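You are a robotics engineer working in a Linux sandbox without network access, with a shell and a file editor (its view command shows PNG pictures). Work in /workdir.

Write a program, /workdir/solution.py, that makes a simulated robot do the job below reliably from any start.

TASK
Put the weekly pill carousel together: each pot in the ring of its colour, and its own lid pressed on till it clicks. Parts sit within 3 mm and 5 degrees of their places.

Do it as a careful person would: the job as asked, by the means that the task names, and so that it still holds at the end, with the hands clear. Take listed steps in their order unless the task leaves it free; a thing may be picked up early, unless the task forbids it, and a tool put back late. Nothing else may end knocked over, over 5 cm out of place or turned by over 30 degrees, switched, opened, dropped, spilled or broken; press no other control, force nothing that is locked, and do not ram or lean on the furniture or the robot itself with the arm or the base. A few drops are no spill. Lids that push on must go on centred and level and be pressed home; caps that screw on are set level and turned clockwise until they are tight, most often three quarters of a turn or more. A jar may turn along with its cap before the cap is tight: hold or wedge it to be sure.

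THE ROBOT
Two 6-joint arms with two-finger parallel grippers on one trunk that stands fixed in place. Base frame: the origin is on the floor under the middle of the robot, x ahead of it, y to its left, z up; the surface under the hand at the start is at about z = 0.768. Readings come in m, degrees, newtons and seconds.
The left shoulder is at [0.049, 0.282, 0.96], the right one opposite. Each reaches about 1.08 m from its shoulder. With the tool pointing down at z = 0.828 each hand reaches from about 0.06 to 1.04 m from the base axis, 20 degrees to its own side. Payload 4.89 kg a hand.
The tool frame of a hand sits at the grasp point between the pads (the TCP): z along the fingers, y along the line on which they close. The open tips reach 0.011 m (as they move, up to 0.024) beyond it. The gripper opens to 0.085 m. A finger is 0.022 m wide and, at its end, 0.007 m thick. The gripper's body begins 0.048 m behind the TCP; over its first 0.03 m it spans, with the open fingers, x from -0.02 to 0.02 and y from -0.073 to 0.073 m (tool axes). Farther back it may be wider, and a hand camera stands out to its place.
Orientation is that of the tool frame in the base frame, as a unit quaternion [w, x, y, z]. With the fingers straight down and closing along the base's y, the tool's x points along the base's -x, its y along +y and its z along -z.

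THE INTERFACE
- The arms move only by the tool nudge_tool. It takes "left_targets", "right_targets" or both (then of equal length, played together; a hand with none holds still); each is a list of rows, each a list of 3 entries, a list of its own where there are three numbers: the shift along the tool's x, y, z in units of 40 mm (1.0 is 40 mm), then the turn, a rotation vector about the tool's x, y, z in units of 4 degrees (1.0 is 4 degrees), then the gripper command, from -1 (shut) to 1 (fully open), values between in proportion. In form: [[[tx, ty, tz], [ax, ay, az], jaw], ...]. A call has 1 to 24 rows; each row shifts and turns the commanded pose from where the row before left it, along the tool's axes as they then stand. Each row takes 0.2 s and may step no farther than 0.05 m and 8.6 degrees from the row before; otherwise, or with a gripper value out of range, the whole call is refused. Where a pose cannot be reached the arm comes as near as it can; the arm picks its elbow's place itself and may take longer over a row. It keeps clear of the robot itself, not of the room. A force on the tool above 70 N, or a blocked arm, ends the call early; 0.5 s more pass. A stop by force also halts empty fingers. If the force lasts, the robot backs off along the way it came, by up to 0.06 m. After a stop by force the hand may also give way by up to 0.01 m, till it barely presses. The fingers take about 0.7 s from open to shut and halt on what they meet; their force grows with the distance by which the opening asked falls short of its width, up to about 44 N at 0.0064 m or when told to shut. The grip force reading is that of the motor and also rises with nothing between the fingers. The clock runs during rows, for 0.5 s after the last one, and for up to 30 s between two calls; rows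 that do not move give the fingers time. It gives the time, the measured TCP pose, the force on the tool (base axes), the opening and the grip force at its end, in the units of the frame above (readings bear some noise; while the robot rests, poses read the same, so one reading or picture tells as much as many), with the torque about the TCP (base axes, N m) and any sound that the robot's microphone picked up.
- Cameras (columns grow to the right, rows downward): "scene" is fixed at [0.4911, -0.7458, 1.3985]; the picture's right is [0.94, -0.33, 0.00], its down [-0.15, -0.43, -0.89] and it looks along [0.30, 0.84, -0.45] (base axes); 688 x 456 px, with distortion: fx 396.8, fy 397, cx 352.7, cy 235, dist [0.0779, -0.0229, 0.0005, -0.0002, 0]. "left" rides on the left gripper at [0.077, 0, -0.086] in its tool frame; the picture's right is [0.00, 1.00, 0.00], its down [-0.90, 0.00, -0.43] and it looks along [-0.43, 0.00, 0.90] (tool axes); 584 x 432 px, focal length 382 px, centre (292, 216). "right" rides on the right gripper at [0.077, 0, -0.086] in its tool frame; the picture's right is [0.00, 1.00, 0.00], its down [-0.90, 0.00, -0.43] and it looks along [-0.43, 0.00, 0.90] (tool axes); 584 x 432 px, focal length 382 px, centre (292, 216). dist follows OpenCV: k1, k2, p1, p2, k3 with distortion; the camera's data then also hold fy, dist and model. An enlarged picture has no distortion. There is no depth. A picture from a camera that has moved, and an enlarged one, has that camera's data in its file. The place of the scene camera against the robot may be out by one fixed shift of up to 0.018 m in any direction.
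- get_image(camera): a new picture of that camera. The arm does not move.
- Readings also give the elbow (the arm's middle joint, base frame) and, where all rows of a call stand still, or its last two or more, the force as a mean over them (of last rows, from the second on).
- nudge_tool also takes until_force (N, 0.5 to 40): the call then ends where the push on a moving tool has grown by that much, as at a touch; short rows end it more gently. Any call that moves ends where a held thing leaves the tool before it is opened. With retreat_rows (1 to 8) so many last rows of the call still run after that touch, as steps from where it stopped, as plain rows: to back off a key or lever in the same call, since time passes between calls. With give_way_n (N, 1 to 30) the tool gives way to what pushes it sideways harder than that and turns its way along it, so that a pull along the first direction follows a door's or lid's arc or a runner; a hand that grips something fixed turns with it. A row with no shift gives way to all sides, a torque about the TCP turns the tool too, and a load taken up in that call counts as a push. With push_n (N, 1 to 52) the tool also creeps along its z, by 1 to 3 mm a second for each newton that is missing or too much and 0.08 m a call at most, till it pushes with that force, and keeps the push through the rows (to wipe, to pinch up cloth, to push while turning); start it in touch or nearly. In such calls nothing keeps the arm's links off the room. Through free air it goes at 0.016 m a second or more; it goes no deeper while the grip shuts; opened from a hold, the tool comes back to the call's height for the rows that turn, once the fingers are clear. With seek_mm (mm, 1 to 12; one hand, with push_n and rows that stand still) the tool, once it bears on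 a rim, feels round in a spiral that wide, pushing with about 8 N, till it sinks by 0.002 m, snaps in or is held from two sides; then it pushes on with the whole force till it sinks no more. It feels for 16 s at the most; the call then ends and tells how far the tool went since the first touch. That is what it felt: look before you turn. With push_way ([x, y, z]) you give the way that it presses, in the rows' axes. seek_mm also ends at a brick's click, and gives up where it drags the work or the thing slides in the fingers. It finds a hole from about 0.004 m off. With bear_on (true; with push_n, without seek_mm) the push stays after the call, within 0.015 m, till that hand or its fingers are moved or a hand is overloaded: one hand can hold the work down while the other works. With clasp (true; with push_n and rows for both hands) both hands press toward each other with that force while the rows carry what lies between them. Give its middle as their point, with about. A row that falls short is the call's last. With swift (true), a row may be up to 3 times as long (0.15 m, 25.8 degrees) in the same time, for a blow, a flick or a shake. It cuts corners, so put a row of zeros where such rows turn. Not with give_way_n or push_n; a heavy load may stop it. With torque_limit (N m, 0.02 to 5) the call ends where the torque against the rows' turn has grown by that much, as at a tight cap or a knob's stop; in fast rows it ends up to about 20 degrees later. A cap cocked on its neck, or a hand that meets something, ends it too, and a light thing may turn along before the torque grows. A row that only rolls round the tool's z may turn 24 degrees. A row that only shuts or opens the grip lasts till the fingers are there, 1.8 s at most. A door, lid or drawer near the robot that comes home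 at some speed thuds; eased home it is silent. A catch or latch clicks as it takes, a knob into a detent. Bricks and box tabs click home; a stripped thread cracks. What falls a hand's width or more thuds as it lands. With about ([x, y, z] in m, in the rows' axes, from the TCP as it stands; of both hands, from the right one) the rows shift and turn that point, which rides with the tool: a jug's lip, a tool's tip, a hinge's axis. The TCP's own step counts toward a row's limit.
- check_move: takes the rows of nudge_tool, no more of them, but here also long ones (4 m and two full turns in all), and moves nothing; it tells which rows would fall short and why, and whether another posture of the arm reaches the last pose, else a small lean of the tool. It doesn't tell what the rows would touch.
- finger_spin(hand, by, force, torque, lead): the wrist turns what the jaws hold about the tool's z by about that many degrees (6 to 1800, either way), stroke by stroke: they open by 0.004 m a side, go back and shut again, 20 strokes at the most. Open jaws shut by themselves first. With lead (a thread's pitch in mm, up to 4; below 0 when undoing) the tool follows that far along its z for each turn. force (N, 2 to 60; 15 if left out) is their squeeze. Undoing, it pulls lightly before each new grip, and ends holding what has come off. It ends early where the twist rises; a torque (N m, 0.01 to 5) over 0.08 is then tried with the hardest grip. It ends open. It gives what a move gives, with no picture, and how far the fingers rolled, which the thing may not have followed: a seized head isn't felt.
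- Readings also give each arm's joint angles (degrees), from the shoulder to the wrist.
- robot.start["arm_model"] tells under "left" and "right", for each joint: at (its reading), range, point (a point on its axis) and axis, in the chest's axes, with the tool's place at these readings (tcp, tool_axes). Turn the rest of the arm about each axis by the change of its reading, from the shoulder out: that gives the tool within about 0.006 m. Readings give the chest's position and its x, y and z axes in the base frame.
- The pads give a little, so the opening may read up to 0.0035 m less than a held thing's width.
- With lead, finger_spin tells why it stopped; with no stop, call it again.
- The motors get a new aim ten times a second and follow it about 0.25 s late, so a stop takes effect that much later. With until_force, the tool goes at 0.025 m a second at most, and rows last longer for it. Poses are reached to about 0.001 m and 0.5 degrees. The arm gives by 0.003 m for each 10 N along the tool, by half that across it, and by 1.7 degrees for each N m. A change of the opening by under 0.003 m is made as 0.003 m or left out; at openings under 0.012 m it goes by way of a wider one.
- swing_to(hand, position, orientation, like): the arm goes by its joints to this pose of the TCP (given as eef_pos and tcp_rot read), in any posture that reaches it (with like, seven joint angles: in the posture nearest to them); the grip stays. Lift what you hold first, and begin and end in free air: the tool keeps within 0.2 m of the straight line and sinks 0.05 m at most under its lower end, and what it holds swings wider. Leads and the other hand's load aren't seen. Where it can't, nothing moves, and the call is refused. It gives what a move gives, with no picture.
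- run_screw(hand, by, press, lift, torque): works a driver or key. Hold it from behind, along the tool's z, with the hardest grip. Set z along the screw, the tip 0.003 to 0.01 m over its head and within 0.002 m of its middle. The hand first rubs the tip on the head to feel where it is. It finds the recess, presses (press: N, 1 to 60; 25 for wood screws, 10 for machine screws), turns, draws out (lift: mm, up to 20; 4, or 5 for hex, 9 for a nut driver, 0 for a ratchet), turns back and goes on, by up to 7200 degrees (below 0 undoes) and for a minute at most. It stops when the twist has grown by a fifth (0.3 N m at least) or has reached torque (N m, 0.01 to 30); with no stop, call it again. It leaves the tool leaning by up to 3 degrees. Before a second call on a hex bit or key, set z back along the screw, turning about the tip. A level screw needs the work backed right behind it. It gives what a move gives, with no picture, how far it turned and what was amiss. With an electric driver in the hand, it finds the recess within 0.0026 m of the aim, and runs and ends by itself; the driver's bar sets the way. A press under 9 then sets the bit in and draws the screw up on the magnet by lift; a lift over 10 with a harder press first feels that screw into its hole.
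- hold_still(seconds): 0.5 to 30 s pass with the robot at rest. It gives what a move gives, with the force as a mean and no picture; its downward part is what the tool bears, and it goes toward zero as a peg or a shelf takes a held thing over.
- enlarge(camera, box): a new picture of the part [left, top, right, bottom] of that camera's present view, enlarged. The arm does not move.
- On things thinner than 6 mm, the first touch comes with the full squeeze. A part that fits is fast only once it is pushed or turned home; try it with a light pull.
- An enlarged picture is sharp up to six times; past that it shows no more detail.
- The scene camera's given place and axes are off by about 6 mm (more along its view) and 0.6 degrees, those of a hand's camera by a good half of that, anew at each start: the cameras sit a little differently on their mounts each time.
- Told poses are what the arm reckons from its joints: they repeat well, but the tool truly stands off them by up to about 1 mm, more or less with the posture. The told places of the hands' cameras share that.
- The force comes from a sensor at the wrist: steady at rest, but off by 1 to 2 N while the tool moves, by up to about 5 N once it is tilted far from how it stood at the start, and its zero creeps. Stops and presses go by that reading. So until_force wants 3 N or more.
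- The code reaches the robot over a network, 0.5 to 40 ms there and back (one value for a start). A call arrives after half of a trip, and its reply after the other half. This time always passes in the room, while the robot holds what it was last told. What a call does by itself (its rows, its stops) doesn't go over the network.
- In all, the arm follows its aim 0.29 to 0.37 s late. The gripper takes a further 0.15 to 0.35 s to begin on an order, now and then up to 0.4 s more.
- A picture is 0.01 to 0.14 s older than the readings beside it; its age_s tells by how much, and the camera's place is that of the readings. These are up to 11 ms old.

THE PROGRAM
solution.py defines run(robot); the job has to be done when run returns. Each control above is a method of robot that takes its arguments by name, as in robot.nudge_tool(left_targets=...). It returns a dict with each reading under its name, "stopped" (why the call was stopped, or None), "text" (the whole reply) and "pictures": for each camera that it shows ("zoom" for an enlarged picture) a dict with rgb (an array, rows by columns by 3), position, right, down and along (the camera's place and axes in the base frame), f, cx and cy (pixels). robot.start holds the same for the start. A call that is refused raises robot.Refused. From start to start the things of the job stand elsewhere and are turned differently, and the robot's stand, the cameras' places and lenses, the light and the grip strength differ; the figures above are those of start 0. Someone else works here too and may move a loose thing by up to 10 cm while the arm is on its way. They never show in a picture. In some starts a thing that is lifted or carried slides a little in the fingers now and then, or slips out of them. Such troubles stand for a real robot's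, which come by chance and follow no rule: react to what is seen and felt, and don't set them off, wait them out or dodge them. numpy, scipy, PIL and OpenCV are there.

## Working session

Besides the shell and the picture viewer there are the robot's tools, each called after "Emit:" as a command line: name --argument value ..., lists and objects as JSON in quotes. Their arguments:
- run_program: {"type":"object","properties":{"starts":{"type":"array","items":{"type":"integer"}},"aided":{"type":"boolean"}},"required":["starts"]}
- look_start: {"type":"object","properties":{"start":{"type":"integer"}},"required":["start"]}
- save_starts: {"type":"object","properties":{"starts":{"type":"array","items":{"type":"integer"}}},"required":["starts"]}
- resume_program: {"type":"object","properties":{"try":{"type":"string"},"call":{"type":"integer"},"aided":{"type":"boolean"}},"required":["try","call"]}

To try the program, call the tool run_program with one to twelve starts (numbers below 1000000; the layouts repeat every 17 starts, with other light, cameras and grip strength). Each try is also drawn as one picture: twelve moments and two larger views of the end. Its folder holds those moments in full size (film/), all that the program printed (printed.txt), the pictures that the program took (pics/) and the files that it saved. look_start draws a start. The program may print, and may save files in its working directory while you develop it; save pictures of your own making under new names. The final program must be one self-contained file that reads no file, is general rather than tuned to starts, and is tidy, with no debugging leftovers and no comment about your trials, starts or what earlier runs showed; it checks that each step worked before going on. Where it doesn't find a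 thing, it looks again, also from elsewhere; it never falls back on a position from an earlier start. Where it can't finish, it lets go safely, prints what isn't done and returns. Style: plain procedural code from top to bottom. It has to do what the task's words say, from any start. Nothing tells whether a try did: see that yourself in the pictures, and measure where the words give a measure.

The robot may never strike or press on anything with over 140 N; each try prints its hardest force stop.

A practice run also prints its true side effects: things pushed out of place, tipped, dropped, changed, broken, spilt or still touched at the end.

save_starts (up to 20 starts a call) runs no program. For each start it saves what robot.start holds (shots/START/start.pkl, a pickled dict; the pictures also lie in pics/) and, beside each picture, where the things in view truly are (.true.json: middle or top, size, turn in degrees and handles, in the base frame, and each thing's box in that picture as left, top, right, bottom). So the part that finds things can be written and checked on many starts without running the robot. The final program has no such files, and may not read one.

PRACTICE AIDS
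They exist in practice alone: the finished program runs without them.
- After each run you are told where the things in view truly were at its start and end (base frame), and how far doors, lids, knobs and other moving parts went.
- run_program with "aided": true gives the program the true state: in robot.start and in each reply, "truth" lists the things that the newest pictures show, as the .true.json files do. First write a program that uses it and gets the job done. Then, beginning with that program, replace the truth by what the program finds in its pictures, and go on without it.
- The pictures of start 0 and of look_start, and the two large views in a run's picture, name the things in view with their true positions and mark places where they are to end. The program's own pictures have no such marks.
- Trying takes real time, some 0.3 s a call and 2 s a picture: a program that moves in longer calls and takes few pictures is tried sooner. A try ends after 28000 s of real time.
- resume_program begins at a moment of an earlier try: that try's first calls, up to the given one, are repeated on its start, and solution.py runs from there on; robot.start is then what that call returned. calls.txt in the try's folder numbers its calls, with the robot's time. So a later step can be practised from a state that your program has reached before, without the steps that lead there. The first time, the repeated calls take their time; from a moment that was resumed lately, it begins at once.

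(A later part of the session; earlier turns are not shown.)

Emit:
run_program --starts '[17,18,19,21,25,30,32,33]' --aided true

```text
start 17: the program ran to its end; ended at 1026 s after 612 calls; force stops 0; side effects: none; picture: runs/010_start17/film.png
truly, at the start (base frame, m): pill carousel base middle [0.789, 0.059, 0.776], turned -90.0 degrees; red pill pot middle [0.719, 0.269, 0.784], turned -90.0 degrees; orange pill pot middle [0.874, 0.218, 0.784], turned 174.0 degrees; yellow pill pot middle [0.88, 0.379, 0.784], turned 105.0 degrees; green pill pot middle [0.667, 0.199, 0.782], turned -3.0 degrees; blue pill pot middle [0.908, 0.313, 0.782], turned -38.0 degrees; purple pill pot middle [0.789, 0.199, 0.784], turned -90.0 degrees; pink pill pot middle [0.789, 0.269, 0.784], turned -90.0 degrees; red pot lid middle [0.728, -0.285, 0.769], turned 100.0 degrees; orange pot lid middle [0.72, -0.081, 0.771], turned -90.0 degrees; yellow pot lid middle [0.643, -0.126, 0.765], turned 53.0 degrees; green pot lid middle [0.845, -0.122, 0.771], turned 151.0 degrees; blue pot lid middle [0.742, -0.189, 0.771], turned -135.0 degrees; purple pot lid middle [0.887, -0.241, 0.771], turned 26.0 degrees; pink pot lid middle [0.636, -0.23, 0.765], turned 42.0 degrees; tablet middle [0.678, -0.367, 0.767], turned 0.0 degrees
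truly, at the end (base frame, m): pill carousel base middle [0.786, 0.059, 0.776], turned -90.0 degrees; red pill pot middle [0.843, 0.059, 0.792], turned -94.0 degrees; orange pill pot middle [0.822, 0.014, 0.792], turned -176.0 degrees; yellow pill pot middle [0.773, 0.003, 0.792], turned 110.0 degrees; green pill pot middle [0.733, 0.034, 0.792], turned 0.0 degrees; blue pill pot middle [0.733, 0.084, 0.792], turned -82.0 degrees; purple pill pot middle [0.773, 0.115, 0.792], turned -162.0 degrees; pink pill pot middle [0.822, 0.104, 0.792], turned -105.0 degrees; red pot lid middle [0.843, 0.059, 0.809], turned -171.0 degrees; orange pot lid middle [0.822, 0.014, 0.809], turned 8.0 degrees; yellow pot lid middle [0.773, 0.003, 0.809], turned 56.0 degrees; green pot lid middle [0.733, 0.034, 0.809], turned 106.0 degrees; blue pot lid middle [0.733, 0.084, 0.809], turned -83.0 degrees; purple pot lid middle [0.773, 0.115, 0.809], turned 67.0 degrees; pink pot lid middle [0.822, 0.104, 0.809], turned -17.0 degrees; tablet middle [0.678, -0.367, 0.767], turned 0.0 degrees
truly, parts that move: sunday lid turns from 0 (shut) to 115 (open) degrees: -0 at the start, -0 to -0 on the way, -0 at the end; tablet dispenser dose button slides from 0 (shut) to 3 (open) mm: -0 at the start, -0 to -0 on the way, -0 at the end; hearing aid dryer start button slides from 0 (shut) to 3 (open) mm: -0 at the start, -0 to -0 on the way, -0 at the end; ultraviolet sanitiser start button slides from 0 (shut) to 3 (open) mm: -0 at the start, -0 to -0 on the way, -0 at the end
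Every pot is in its ring and every lid has clicked on.

start 18: the program ran to its end; ended at 1213 s after 686 calls; force stops 0; side effects: none; picture: runs/010_start18/film.png
truly, at the start (base frame, m): pill carousel base middle [0.887, 0.079, 0.778], turned -9.0 degrees; red pill pot middle [0.775, 0.281, 0.786], turned -87.0 degrees; orange pill pot middle [0.919, 0.219, 0.786], turned -87.0 degrees; yellow pill pot middle [0.867, 0.413, 0.784], turned -76.0 degrees; green pill pot middle [0.724, 0.211, 0.783], turned 9.0 degrees; blue pill pot middle [0.953, 0.291, 0.786], turned 113.0 degrees; purple pill pot middle [0.849, 0.215, 0.786], turned -87.0 degrees; pink pill pot middle [0.845, 0.285, 0.786], turned -87.0 degrees; red pot lid middle [0.982, -0.231, 0.772], turned -128.0 degrees; orange pot lid middle [0.852, -0.062, 0.773], turned -170.0 degrees; yellow pot lid middle [0.869, -0.135, 0.773], turned -87.0 degrees; green pot lid middle [0.935, -0.061, 0.773], turned -87.0 degrees; blue pot lid middle [0.719, -0.118, 0.767], turned 47.0 degrees; purple pot lid middle [0.826, -0.222, 0.773], turned -82.0 degrees; pink pot lid middle [0.942, -0.161, 0.773], turned -104.0 degrees; water jug middle [0.851, 0.519, 0.829], turned 23.0 degrees
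truly, at the end (base frame, m): pill carousel base middle [0.88, 0.08, 0.778], turned -8.0 degrees; red pill pot middle [0.888, 0.137, 0.794], turned -164.0 degrees; orange pill pot middle [0.93, 0.109, 0.794], turned -91.0 degrees; yellow pill pot middle [0.934, 0.059, 0.794], turned 14.0 degrees; green pill pot middle [0.897, 0.024, 0.794], turned 36.0 degrees; blue pill pot middle [0.847, 0.032, 0.794], turned 107.0 degrees; purple pill pot middle [0.823, 0.075, 0.794], turned 176.0 degrees; pink pill pot middle [0.841, 0.122, 0.794], turned -83.0 degrees; red pot lid middle [0.888, 0.137, 0.811], turned -117.0 degrees; orange pot lid middle [0.93, 0.109, 0.811], turned 153.0 degrees; yellow pot lid middle [0.934, 0.059, 0.811], turned -164.0 degrees; green pot lid middle [0.897, 0.024, 0.811], turned -78.0 degrees; blue pot lid middle [0.847, 0.032, 0.811], turned 33.0 degrees; purple pot lid middle [0.823, 0.075, 0.811], turned 67.0 degrees; pink pot lid middle [0.841, 0.122, 0.811], turned -90.0 degrees; tablet middle [0.769, -0.356, 0.768], turned 3.0 degrees
truly, parts that move: sunday lid turns from 0 (shut) to 115 (open) degrees: -0 at the start, -0 to -0 on the way, -0 at the end; ultraviolet sanitiser start button slides from 0 (shut) to 3 (open) mm: -0 at the start, -0 to -0 on the way, -0 at the end; hearing aid dryer start button slides from 0 (shut) to 3 (open) mm: -0 at the start, -0 to -0 on the way, -0 at the end
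Every pot is in its ring and every lid has clicked on.

start 19: the program ran to its end; ended at 1068 s after 635 calls; force stops 0; side effects: none; picture: runs/010_start19/film.png
truly, at the start (base frame, m): pill carousel base middle [0.741, -0.001, 0.78], turned -89.0 degrees; red pill pot middle [0.668, 0.208, 0.788], turned -89.0 degrees; orange pill pot middle [0.809, 0.14, 0.788], turned -89.0 degrees; yellow pill pot middle [0.777, 0.321, 0.788], turned 37.0 degrees; green pill pot middle [0.612, 0.071, 0.784], turned -13.0 degrees; blue pill pot middle [0.855, 0.222, 0.786], turned -38.0 degrees; purple pill pot middle [0.739, 0.139, 0.788], turned -89.0 degrees; pink pill pot middle [0.738, 0.209, 0.788], turned -89.0 degrees; red pot lid middle [0.838, -0.212, 0.775], turned -15.0 degrees; orange pot lid middle [0.668, -0.303, 0.775], turned -51.0 degrees; yellow pot lid middle [0.744, -0.211, 0.775], turned -89.0 degrees; green pot lid middle [0.813, -0.14, 0.775], turned -89.0 degrees; blue pot lid middle [0.638, -0.224, 0.775], turned -103.0 degrees; purple pot lid middle [0.81, -0.288, 0.775], turned -152.0 degrees; pink pot lid middle [0.743, -0.141, 0.775], turned -89.0 degrees; water jug middle [0.753, 0.443, 0.831], turned 21.0 degrees
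truly, at the end (base frame, m): pill carousel base middle [0.738, 0.001, 0.78], turned -90.0 degrees; red pill pot middle [0.796, 0.001, 0.796], turned -90.0 degrees; orange pill pot middle [0.774, -0.044, 0.796], turned -75.0 degrees; yellow pill pot middle [0.725, -0.056, 0.796], turned -11.0 degrees; green pill pot middle [0.686, -0.024, 0.796], turned 162.0 degrees; blue pill pot middle [0.685, 0.025, 0.796], turned -73.0 degrees; purple pill pot middle [0.725, 0.058, 0.796], turned -90.0 degrees; pink pill pot middle [0.774, 0.047, 0.796], turned -99.0 degrees; red pot lid middle [0.796, 0.001, 0.812], turned 67.0 degrees; orange pot lid middle [0.774, -0.044, 0.812], turned 119.0 degrees; yellow pot lid middle [0.725, -0.056, 0.812], turned -92.0 degrees; green pot lid middle [0.686, -0.024, 0.812], turned -133.0 degrees; blue pot lid middle [0.685, 0.025, 0.812], turned -47.0 degrees; purple pot lid middle [0.725, 0.058, 0.812], turned -100.0 degrees; pink pot lid middle [0.774, 0.047, 0.812], turned -38.0 degrees; water jug middle [0.753, 0.443, 0.831], turned 21.0 degrees
truly, parts that move: ultraviolet sanitiser start button slides from 0 (shut) to 3 (open) mm: -0 at the start, -0 to -0 on the way, -0 at the end; sunday lid turns from 0 (shut) to 115 (open) degrees: -0 at the start, -0 to -0 on the way, -0 at the end; hearing aid dryer start button slides from 0 (shut) to 3 (open) mm: -0 at the start, -0 to -0 on the way, -0 at the end; ultraviolet sanitiser lid turns from 0 (shut) to 105 (open) degrees: -0 at the start, -0 to -0 on the way, -0 at the end
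Every pot is in its ring and every lid has clicked on.

start 21: the program ran to its end; ended at 766 s after 481 calls; force stops 0; side effects: none; picture: runs/010_start21/film.png
truly, at the start (base frame, m): pill carousel base middle [0.816, 0.029, 0.784], turned -85.0 degrees; red pill pot middle [0.726, 0.232, 0.792], turned -85.0 degrees; orange pill pot middle [0.872, 0.175, 0.792], turned -85.0 degrees; yellow pill pot middle [0.873, 0.326, 0.792], turned 1.0 degrees; green pill pot middle [0.733, 0.162, 0.792], turned -85.0 degrees; blue pill pot middle [0.866, 0.245, 0.792], turned -85.0 degrees; purple pill pot middle [0.803, 0.169, 0.792], turned -85.0 degrees; pink pill pot middle [0.796, 0.238, 0.792], turned -85.0 degrees; red pot lid middle [0.905, -0.205, 0.779], turned -79.0 degrees; orange pot lid middle [0.759, -0.117, 0.779], turned -85.0 degrees; yellow pot lid middle [0.805, -0.185, 0.779], turned -138.0 degrees; green pot lid middle [0.899, -0.103, 0.779], turned -85.0 degrees; blue pot lid middle [0.809, -0.259, 0.779], turned -146.0 degrees; purple pot lid middle [0.897, -0.286, 0.779], turned -79.0 degrees; pink pot lid middle [0.686, -0.244, 0.773], turned 110.0 degrees; water jug middle [0.793, 0.472, 0.836], turned 25.0 degrees
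truly, at the end (base frame, m): pill carousel base middle [0.811, 0.03, 0.784], turned -86.0 degrees; red pill pot middle [0.869, 0.034, 0.8], turned -82.0 degrees; orange pill pot middle [0.851, -0.013, 0.8], turned 158.0 degrees; yellow pill pot middle [0.802, -0.027, 0.8], turned -52.0 degrees; green pill pot middle [0.761, 0.001, 0.8], turned -82.0 degrees; blue pill pot middle [0.757, 0.05, 0.8], turned -130.0 degrees; purple pill pot middle [0.794, 0.085, 0.8], turned -82.0 degrees; pink pill pot middle [0.843, 0.078, 0.8], turned -91.0 degrees; red pot lid middle [0.869, 0.034, 0.817], turned -1.0 degrees; orange pot lid middle [0.851, -0.013, 0.817], turned -57.0 degrees; yellow pot lid middle [0.802, -0.027, 0.817], turned -132.0 degrees; green pot lid middle [0.761, 0.001, 0.817], turned -71.0 degrees; blue pot lid middle [0.757, 0.05, 0.817], turned -101.0 degrees; purple pot lid middle [0.794, 0.085, 0.817], turned -33.0 degrees; pink pot lid middle [0.843, 0.078, 0.817], turned 106.0 degrees; water jug middle [0.793, 0.472, 0.836], turned 25.0 degrees
truly, parts that move: sunday lid turns from 0 (shut) to 115 (open) degrees: -0 at the start, -0 to -0 on the way, -0 at the end; ultraviolet sanitiser start button slides from 0 (shut) to 3 (open) mm: -0 at the start, -0 to -0 on the way, -0 at the end; hearing aid dryer start button slides from 0 (shut) to 3 (open) mm: -0 at the start, -0 to -0 on the way, -0 at the end
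Every pot is in its ring and every lid has clicked on.

start 25: the program ran to its end; ended at 947 s after 582 calls; force stops 1, the hardest at 106 N; side effects: none; picture: runs/010_start25/film.png
truly, at the start (base frame, m): pill carousel base middle [0.87, -0.061, 0.785], turned -97.0 degrees; red pill pot middle [0.825, 0.156, 0.793], turned -97.0 degrees; orange pill pot middle [0.956, 0.07, 0.793], turned -97.0 degrees; yellow pill pot middle [0.943, 0.239, 0.793], turned -23.0 degrees; green pill pot middle [0.737, 0.127, 0.787], turned 2.0 degrees; blue pill pot middle [0.964, 0.14, 0.793], turned -97.0 degrees; purple pill pot middle [0.856, 0.095, 0.793], turned -69.0 degrees; pink pill pot middle [1.022, 0.172, 0.791], turned 85.0 degrees; red pot lid middle [0.925, -0.285, 0.781], turned 92.0 degrees; orange pot lid middle [0.782, -0.281, 0.781], turned 177.0 degrees; yellow pot lid middle [0.845, -0.269, 0.781], turned -97.0 degrees; green pot lid middle [0.923, -0.208, 0.781], turned -97.0 degrees; blue pot lid middle [0.88, -0.352, 0.781], turned 131.0 degrees; purple pot lid middle [0.703, -0.24, 0.775], turned -75.0 degrees; pink pot lid middle [0.796, -0.347, 0.781], turned -35.0 degrees; tablet middle [0.707, -0.469, 0.776], turned -7.0 degrees
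truly, at the end (base frame, m): pill carousel base middle [0.862, -0.062, 0.785], turned -96.0 degrees; red pill pot middle [0.919, -0.068, 0.801], turned -111.0 degrees; orange pill pot middle [0.892, -0.111, 0.801], turned -98.0 degrees; yellow pill pot middle [0.843, -0.117, 0.801], turned -64.0 degrees; green pill pot middle [0.807, -0.082, 0.801], turned -2.0 degrees; blue pill pot middle [0.812, -0.032, 0.801], turned -44.0 degrees; purple pill pot middle [0.855, -0.005, 0.801], turned -68.0 degrees; pink pill pot middle [0.903, -0.021, 0.801], turned 60.0 degrees; red pot lid middle [0.919, -0.068, 0.818], turned -180.0 degrees; orange pot lid middle [0.892, -0.111, 0.818], turned -169.0 degrees; yellow pot lid middle [0.843, -0.117, 0.818], turned -101.0 degrees; green pot lid middle [0.807, -0.082, 0.818], turned 174.0 degrees; blue pot lid middle [0.812, -0.032, 0.818], turned -123.0 degrees; purple pot lid middle [0.855, -0.005, 0.818], turned -74.0 degrees; pink pot lid middle [0.903, -0.021, 0.818], turned -10.0 degrees; tablet middle [0.707, -0.469, 0.776], turned -7.0 degrees
truly, parts that move: sunday lid turns from 0 (shut) to 115 (open) degrees: -0 at the start, -0 to -0 on the way, -0 at the end; ultraviolet sanitiser start button slides from 0 (shut) to 3 (open) mm: -0 at the start, -0 to -0 on the way, -0 at the end; hearing aid dryer start button slides from 0 (shut) to 3 (open) mm: -0 at the start, -0 to -0 on the way, -0 at the end; top hearing drawer slides from 0 (shut) to 380 (open) mm: 0 at the start, 0 to 0 on the way, 0 at the end
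Every pot is in its ring and every lid has clicked on.

start 30: the program ran to its end; ended at 750 s after 490 calls; force stops 0; side effects: none; picture: runs/010_start30/film.png
truly, at the start (base frame, m): pill carousel base middle [0.727, 0.02, 0.788], turned -84.0 degrees; red pill pot middle [0.635, 0.221, 0.796], turned -84.0 degrees; orange pill pot middle [0.781, 0.166, 0.796], turned -84.0 degrees; yellow pill pot middle [0.745, 0.324, 0.796], turned 61.0 degrees; green pill pot middle [0.564, 0.11, 0.79], turned 109.0 degrees; blue pill pot middle [0.774, 0.236, 0.796], turned -84.0 degrees; purple pill pot middle [0.712, 0.159, 0.796], turned -84.0 degrees; pink pill pot middle [0.816, 0.342, 0.793], turned -70.0 degrees; red pot lid middle [0.854, -0.176, 0.783], turned -142.0 degrees; orange pot lid middle [0.721, -0.15, 0.783], turned -66.0 degrees; yellow pot lid middle [0.861, -0.25, 0.783], turned 139.0 degrees; green pot lid middle [0.812, -0.112, 0.783], turned -84.0 degrees; blue pot lid middle [0.675, -0.254, 0.783], turned -137.0 degrees; purple pot lid middle [0.763, -0.272, 0.783], turned -10.0 degrees; pink pot lid middle [0.595, -0.2, 0.777], turned 156.0 degrees; tablet middle [0.661, -0.415, 0.778], turned 6.0 degrees
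truly, at the end (base frame, m): pill carousel base middle [0.723, 0.02, 0.788], turned -84.0 degrees; red pill pot middle [0.78, 0.027, 0.804], turned -83.0 degrees; orange pill pot middle [0.763, -0.021, 0.804], turned -60.0 degrees; yellow pill pot middle [0.716, -0.038, 0.804], turned 9.0 degrees; green pill pot middle [0.674, -0.011, 0.804], turned 103.0 degrees; blue pill pot middle [0.668, 0.039, 0.804], turned -115.0 degrees; purple pill pot middle [0.703, 0.075, 0.804], turned -84.0 degrees; pink pill pot middle [0.754, 0.069, 0.804], turned -121.0 degrees; red pot lid middle [0.78, 0.027, 0.821], turned 144.0 degrees; orange pot lid middle [0.763, -0.021, 0.821], turned -33.0 degrees; yellow pot lid middle [0.716, -0.038, 0.821], turned 161.0 degrees; green pot lid middle [0.674, -0.011, 0.821], turned -124.0 degrees; blue pot lid middle [0.668, 0.039, 0.821], turned -22.0 degrees; purple pot lid middle [0.703, 0.075, 0.821], turned -4.0 degrees; pink pot lid middle [0.754, 0.069, 0.821], turned 138.0 degrees; tablet middle [0.661, -0.415, 0.778], turned 6.0 degrees
truly, parts that move: ultraviolet sanitiser start button slides from 0 (shut) to 3 (open) mm: -0 at the start, -0 to -0 on the way, -0 at the end; sunday lid turns from 0 (shut) to 115 (open) degrees: -0 at the start, -0 to -0 on the way, -0 at the end; hearing aid dryer start button slides from 0 (shut) to 3 (open) mm: -0 at the start, -0 to -0 on the way, -0 at the end; top hearing drawer slides from 0 (shut) to 380 (open) mm: 0 at the start, 0 to 0 on the way, 0 at the end
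Every pot is in its ring and every lid has clicked on.

start 32: the program ran to its end; ended at 1189 s after 723 calls; force stops 0; side effects: none; picture: runs/010_start32/film.png
truly, at the start (base frame, m): pill carousel base middle [0.71, -0.181, 0.783], turned -96.0 degrees; red pill pot middle [0.663, 0.035, 0.791], turned -96.0 degrees; orange pill pot middle [0.795, -0.05, 0.791], turned -96.0 degrees; yellow pill pot middle [0.802, 0.085, 0.791], turned 173.0 degrees; green pill pot middle [0.605, -0.015, 0.788], turned 172.0 degrees; blue pill pot middle [0.803, 0.02, 0.791], turned -96.0 degrees; purple pill pot middle [0.725, -0.042, 0.791], turned -96.0 degrees; pink pill pot middle [0.733, 0.027, 0.791], turned -96.0 degrees; red pot lid middle [0.639, -0.531, 0.772], turned -13.0 degrees; orange pot lid middle [0.625, -0.313, 0.778], turned -96.0 degrees; yellow pot lid middle [0.622, -0.453, 0.778], turned -138.0 degrees; green pot lid middle [0.7, -0.367, 0.778], turned -104.0 degrees; blue pot lid middle [0.617, -0.382, 0.778], turned -96.0 degrees; purple pot lid middle [0.708, -0.512, 0.778], turned 82.0 degrees; pink pot lid middle [0.536, -0.389, 0.772], turned -103.0 degrees; sunday lid middle [0.692, -0.568, 0.79], turned to -0.0 degrees (shut 0.0, open 115.0)
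truly, at the end (base frame, m): pill carousel base middle [0.703, -0.182, 0.783], turned -96.0 degrees; red pill pot middle [0.761, -0.188, 0.799], turned 167.0 degrees; orange pill pot middle [0.734, -0.231, 0.799], turned 86.0 degrees; yellow pill pot middle [0.684, -0.236, 0.799], turned 129.0 degrees; green pill pot middle [0.649, -0.201, 0.799], turned 173.0 degrees; blue pill pot middle [0.654, -0.152, 0.799], turned -62.0 degrees; purple pill pot middle [0.696, -0.124, 0.799], turned -97.0 degrees; pink pill pot middle [0.744, -0.141, 0.799], turned 36.0 degrees; red pot lid middle [0.761, -0.188, 0.816], turned 37.0 degrees; orange pot lid middle [0.734, -0.231, 0.816], turned -78.0 degrees; yellow pot lid middle [0.684, -0.236, 0.816], turned -140.0 degrees; green pot lid middle [0.649, -0.201, 0.816], turned -149.0 degrees; blue pot lid middle [0.654, -0.152, 0.816], turned -54.0 degrees; purple pot lid middle [0.696, -0.124, 0.816], turned 136.0 degrees; pink pot lid middle [0.744, -0.141, 0.816], turned -51.0 degrees; sunday lid middle [0.692, -0.568, 0.79], turned to -0.0 degrees (shut 0.0, open 115.0)
truly, parts that move: sunday lid turns from 0 (shut) to 115 (open) degrees: -0 at the start, -0 to -0 on the way, -0 at the end; hearing aid dryer start button slides from 0 (shut) to 3 (open) mm: -0 at the start, -0 to -0 on the way, -0 at the end; ultraviolet sanitiser start button slides from 0 (shut) to 3 (open) mm: -0 at the start, -0 to -0 on the way, -0 at the end
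Every pot is in its ring and every lid has clicked on.

start 33: the program ran to its end; ended at 715 s after 429 calls; force stops 0; side effects: none; picture: runs/010_start33/film.png
truly, at the start (base frame, m): pill carousel base middle [0.887, -0.063, 0.787], turned -95.0 degrees; red pill pot middle [1.031, 0.213, 0.792], turned -162.0 degrees; orange pill pot middle [0.968, 0.07, 0.795], turned -95.0 degrees; yellow pill pot middle [0.945, 0.213, 0.795], turned -95.0 degrees; green pill pot middle [0.689, 0.133, 0.789], turned -47.0 degrees; blue pill pot middle [0.974, 0.14, 0.795], turned -95.0 degrees; purple pill pot middle [0.898, 0.076, 0.795], turned -95.0 degrees; pink pill pot middle [0.904, 0.146, 0.795], turned -95.0 degrees; red pot lid middle [0.961, -0.292, 0.782], turned -72.0 degrees; orange pot lid middle [0.715, -0.256, 0.776], turned -20.0 degrees; yellow pot lid middle [0.934, -0.391, 0.782], turned -9.0 degrees; green pot lid middle [0.827, -0.389, 0.782], turned -13.0 degrees; blue pot lid middle [0.87, -0.225, 0.782], turned -18.0 degrees; purple pot lid middle [0.759, -0.36, 0.782], turned 12.0 degrees; pink pot lid middle [0.944, -0.218, 0.782], turned 1.0 degrees
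truly, at the end (base frame, m): pill carousel base middle [0.88, -0.061, 0.787], turned -94.0 degrees; red pill pot middle [0.938, -0.065, 0.803], turned 143.0 degrees; orange pill pot middle [0.913, -0.109, 0.803], turned -115.0 degrees; yellow pill pot middle [0.864, -0.117, 0.803], turned 172.0 degrees; green pill pot middle [0.826, -0.082, 0.803], turned -54.0 degrees; blue pill pot middle [0.83, -0.033, 0.803], turned -58.0 degrees; purple pill pot middle [0.871, -0.004, 0.803], turned -99.0 degrees; pink pill pot middle [0.919, -0.018, 0.803], turned -122.0 degrees; red pot lid middle [0.938, -0.065, 0.82], turned 2.0 degrees; orange pot lid middle [0.913, -0.109, 0.82], turned -2.0 degrees; yellow pot lid middle [0.864, -0.117, 0.82], turned 44.0 degrees; green pot lid middle [0.826, -0.082, 0.82], turned 29.0 degrees; blue pot lid middle [0.83, -0.033, 0.82], turned 23.0 degrees; purple pot lid middle [0.871, -0.004, 0.82], turned 48.0 degrees; pink pot lid middle [0.919, -0.018, 0.82], turned -25.0 degrees
truly, parts that move: sunday lid turns from 0 (shut) to 115 (open) degrees: -0 at the start, -0 to -0 on the way, -0 at the end; ultraviolet sanitiser start button slides from 0 (shut) to 3 (open) mm: -0 at the start, -0 to -0 on the way, -0 at the end; top tablet drawer slides from 0 (shut) to 380 (open) mm: 0 at the start, 0 to 0 on the way, 0 at the end; hearing aid dryer start button slides from 0 (shut) to 3 (open) mm: -0 at the start, -0 to -0 on the way, -0 at the end
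Every pot is in its ring and every lid has clicked on.
```

```bash
cd /workdir; cp core.py tmp/core_v3.py; grep -h -c DROP runs/010*/dbg.txt | tr '\n' ' '; echo; for d in runs/010*; do echo "== $d"; grep "PRINT\|leant" $d/dbg.txt | grep -v "practice drop" | cut -c1-140; done; grep -n -B12 -A8 "force" runs/010_start25/dbg.txt | grep -v "until_force" | grep -B12 -A8 "stopped in" | cut -c1-250 | head -50
```

```text
5 4 5 2 5 3 6 0 
== runs/010_start17
[534] PRINT pink lid: it cannot be put there as it is held
== runs/010_start18
[104] PRINT red pot: stopped in row 21 (right hand): the held thing left the tool; the commanded pose is now the measured one
[119] PRINT red pot: it is no longer where it was
[176] PRINT yellow pot: row 1 steps farther than a row can; nothing moved
[179] PRINT yellow pot: the arm fell short of its aim
== runs/010_start19
[268] PRINT blue pot: it is no longer where it was
== runs/010_start21
[372] PRINT blue lid: stopped in row 12 (right hand): the held thing left the tool; the commanded pose is now the measured one
== runs/010_start25
[54] PRINT red pot: it is no longer where it was
[149] PRINT yellow pot: stopped in row 16 (left hand): the force on the tool passed its limit at 106 N (the readings are from after the stop
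[150] PRINT yellow pot: the arm fell short of its aim
== runs/010_start30
[120] PRINT green pot: it is not in the fingers
== runs/010_start32
== runs/010_start33
56-[127] plan (<yellow pot [943.9 238.9 794. ] ax[-0.3  0.1 57.3]>) -> (left,<yellow pot [ 2.3  0.  25.8] ax[-14.8   0.  -55.3]>,<yellow pot [ 846.8 -116.   801.7] ax[-0.2  0.  57.3]>,True) 
57-[131] feel_to (left,yaw64lean15,0.004) -> False off[-0.4 -0.  -0.1]
58-[132] feel_to (left,yaw64lean15,0.002) -> False off[ 0.4 -0.3  0.6]
59-[134] take (left) -> None AT [943.2 239.2 794.7] w0.0359 t229.2
60-[136] DROP pot yellow [ 64.2 259.7  89.2]
61-[136] insert (left,pot,yellow) RAISED Trouble('practice drop')
62-[136] PRINT yellow pot: practice drop
63-[140] recover () -> None 
64-[144] inspect (pot,yellow,[933.  202.  789.5]) -> <yellow pot [962.5 311.9 786.5] ax[  4.8   3.1 -57. ]> 
65-[148] inspect (pot,yellow,[962.5 311.9 786.5]) -> <yellow pot [963.2 312.  786.1] ax[  3.4   1.2 -57.2]> 
66-[148] locate (pot,yellow) -> <yellow pot [963.2 312.  786.1] ax[  3.4   1.2 -57.2]> 
67-[148] plan (<yellow pot [963.2 312.  786.1] ax[  3.4   1.2 -57.2]>) -> (left,<yellow pot [ 6.9  0.  22.9] ax[43.9 -0.  36.8]>,<yellow pot [687.    0.  787.4] ax[ 0.  57.3  0. ]>,False) 
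68:[149]    robot: ['stops so far: 1, the hardest at 106 N', 'stopped in row 16 (left hand): the force on the tool passed its limit at 106 N (the readings are from after the stop); the commanded pose is now the m'] [-0.4, -5.9, -3.2] [0.9498, 0.2892,
69:[149] take (left,<yellow pot [ 6.9  0.  22.9] ax[43.9 -0.  36.8]>,<yellow pot [963.2 312.  786.1] ax[  3.4   1.2 -57.2]>) RAISED Trouble('stopped in row 16 (left hand): the force on the tool passed its limit at 106 N (the readings are from after t
70:[149] PRINT yellow pot: stopped in row 16 (left hand): the force on the tool passed its limit at 106 N (the readings are from after the stop); the commanded pose is now the measured one
71-[150]    robot: ['stops so far: 1, the hardest at 106 N'] [1.5, -3.2, -3.3] [0.9567, 0.2986, 0.9174] 254.3
72-[150] recover () RAISED Trouble('the arm fell short of its aim')
73-[150] PRINT yellow pot: the arm fell short of its aim
74-[151]    robot: ['stops so far: 1, the hardest at 106 N'] [1.4, -3.1, -3.2] [0.9567, 0.2987, 0.9176] 255.6
75-[151] recover () -> None 
76-[152]    robot: ['stops so far: 1, the hardest at 106 N'] [0.7, -2.1, -2.2] [0.8911, 0.2289, 0.9518] 259.0
77-[154]    robot: ['stops so far: 1, the hardest at 106 N'] [0.3, 0.3, -1.5] [0.9023, 0.3172, 0.9755] 261.1
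78-[155] inspect (pot,yellow,[963.2 312.  786.1]) -> <yellow pot [962.9 311.8 786.4] ax[  3.4   0.4 -57.2]> 
```

```bash
cd /workdir && f(){ grep -B$3 -A$4 "^\[$2\] PRINT" runs/010_start$1/dbg.txt | grep -v "recover\|inspect\|PRINT" | cut -c1-215; echo; }; f 18 176 5 0; f 18 119 4 5; f 19 268 4 5; f 17 534 9 8; grep -h -A8 "DROP" runs/010*/dbg.txt | grep "locate" | sed 's/.*-> //' | awk '{print $2, $NF}' | tr '\n' ' '
```

```text
[172] feel_to (left,yaw75lean14,0.004) -> False off[-0.2 -0.3 -0.4]
[173] feel_to (left,yaw75lean14,0.002) -> False off[-0.2  0.3 -0.6]
[175] take (left) -> None AT [867.5 414.1 783.8] w0.0357 t302.0
[176]    robot: ['stopped in row 15 (left hand): the held thing left the tool; the commanded pose is now the measured one'] [0.5, 0.8, -0.3] [0.9027, 0.2136, 0.8738] 305.6
[176] insert (left,pot,yellow) RAISED Refused('row 1 steps farther than a row can; nothing moved')

[116] locate (pot,red) -> <red pot [703.4 -72.  780.9] ax[-0.9  0.1 57.3]> 
[116] plan (<red pot [703.4 -72.  780.9] ax[-0.9  0.1 57.3]>) -> (left,<red pot [ 0.   0.  26.1] ax[  0.    0.  -57.3]>,<red pot [898.  135.6 791.7] ax[-0.1 -0.1 57.3]>,True) 
[119] take (left,<red pot [ 0.   0.  26.1] ax[  0.    0.  -57.3]>,<red pot [703.4 -72.  780.9] ax[-0.9  0.1 57.3]>) RAISED Trouble('it is no longer where it was')
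[125] locate (pot,red) -> <red pot [703.6 -72.1 780.4] ax[-0.9  0.2 57.3]> 
[125] plan (<red pot [703.6 -72.1 780.4] ax[-0.9  0.2 57.3]>) -> (left,<red pot [ 0.   0.  26.1] ax[  0.    0.  -57.3]>,<red pot [898.  135.6 791.7] ax[-0.1 -0.1 57.3]>,True) 
[130] feel_to (left,yaw-1lean0,0.004) -> False off[-1.2 -0.3 -0.4]

[266] locate (pot,blue) -> <blue pot [807.3 195.5 787.8] ax[-0.8 -0.2 57.3]> 
[266] plan (<blue pot [807.3 195.5 787.8] ax[-0.8 -0.2 57.3]>) -> (left,<blue pot [ 0.   0.  26.1] ax[  0.    0.  -57.3]>,<blue pot [687.   26.3 795.6] ax[-0.2  0.1 57.3]>,True) 
[268] take (left,<blue pot [ 0.   0.  26.1] ax[  0.    0.  -57.3]>,<blue pot [807.3 195.5 787.8] ax[-0.8 -0.2 57.3]>) RAISED Trouble('it is no longer where it was')
[277] locate (pot,blue) -> <blue pot [774.  279.  788.1] ax[-0.8 -0.2 57.3]> 
[277] plan (<blue pot [774.  279.  788.1] ax[-0.8 -0.2 57.3]>) -> (left,<blue pot [ 0.   0.  26.1] ax[  0.    0.  -57.3]>,<blue pot [687.1  26.3 795.5] ax[-0.2  0.1 57.3]>,True) 

[519] set_down (right,<pink lid [625.8 -40.  780.8] ax[ 0.  57.3  0. ]>) -> None 
[525] locate (lid,pink) -> <pink lid [627.2 -40.9 781.3] ax[ 0.7 57.3 -0.3]> 
[525] plan (<pink lid [627.2 -40.9 781.3] ax[ 0.7 57.3 -0.3]>) -> (right,<pink lid [ 7.   0.  20.7] ax[-36.8   0.  -43.9]>,<pink lid [627.4 -40.  764.4] ax[ 0.   0.  57.3]>,False) 
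[529] feel_to (right,yaw89lean50,0.004) -> False off[ 0.7 -0.  -0.3]
[530] feel_to (right,yaw89lean50,0.002) -> False off[ 0.7 -0.2 -0.5]
[532] take (right) -> None AT [627.2 -40.9 781.4] w0.0416 t876.8
[534] see_hold <pink lid [ 6.3  0.1 25.3] ax[-56.4   0.6 -10.1]>
[534] set_down (right,<pink lid [627.4 -40.  764.4] ax[ 0.   0.  57.3]>) RAISED Trouble('it cannot be put there as it is held')
[538] feel_to (right,yaw0lean40,0.002) -> False off[-1.  -0.3  0. ]
[545] locate (lid,pink) -> <pink lid [622.9 -40.5 765.2] ax[ 1.6 -0.3 57.3]> 
[545] plan (<pink lid [622.9 -40.5 765.2] ax[ 1.6 -0.3 57.3]>) -> (left,<pink lid [ 0.   0.  18.5] ax[  0.    0.  -57.3]>,<pink lid [823.4 105.6 807. ] ax[-0.5  0.  57.3]>,True) 
[550] feel_to (left,yaw2lean2,0.004) -> False off[ 0.1 -0.4  0.7]
[551] feel_to (left,yaw2lean2,0.002) -> False off[ 0.4 -0.3  0.2]
[553] take (left) -> None AT [623.3 -40.4 764.7] w0.042 t919.7

pot 57.3]> pot 39.7]> lid 57.2]> lid -57.2]> lid -57.2]> pot 2.3]> pot 57.3]> pot ]> lid -56.1]> pot -0.7]> pot 2.5]> pot 57.3]> lid ]> lid -57.2]> pot 57.3]> lid 56.2]> pot 56.3]> pot -57.2]> pot 57.3]> lid 55.5]> lid 57.3]> pot -3.7]> pot -15.2]> pot -1.3]> lid 57.2]> lid 57.2]> lid -57.2]> 
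```

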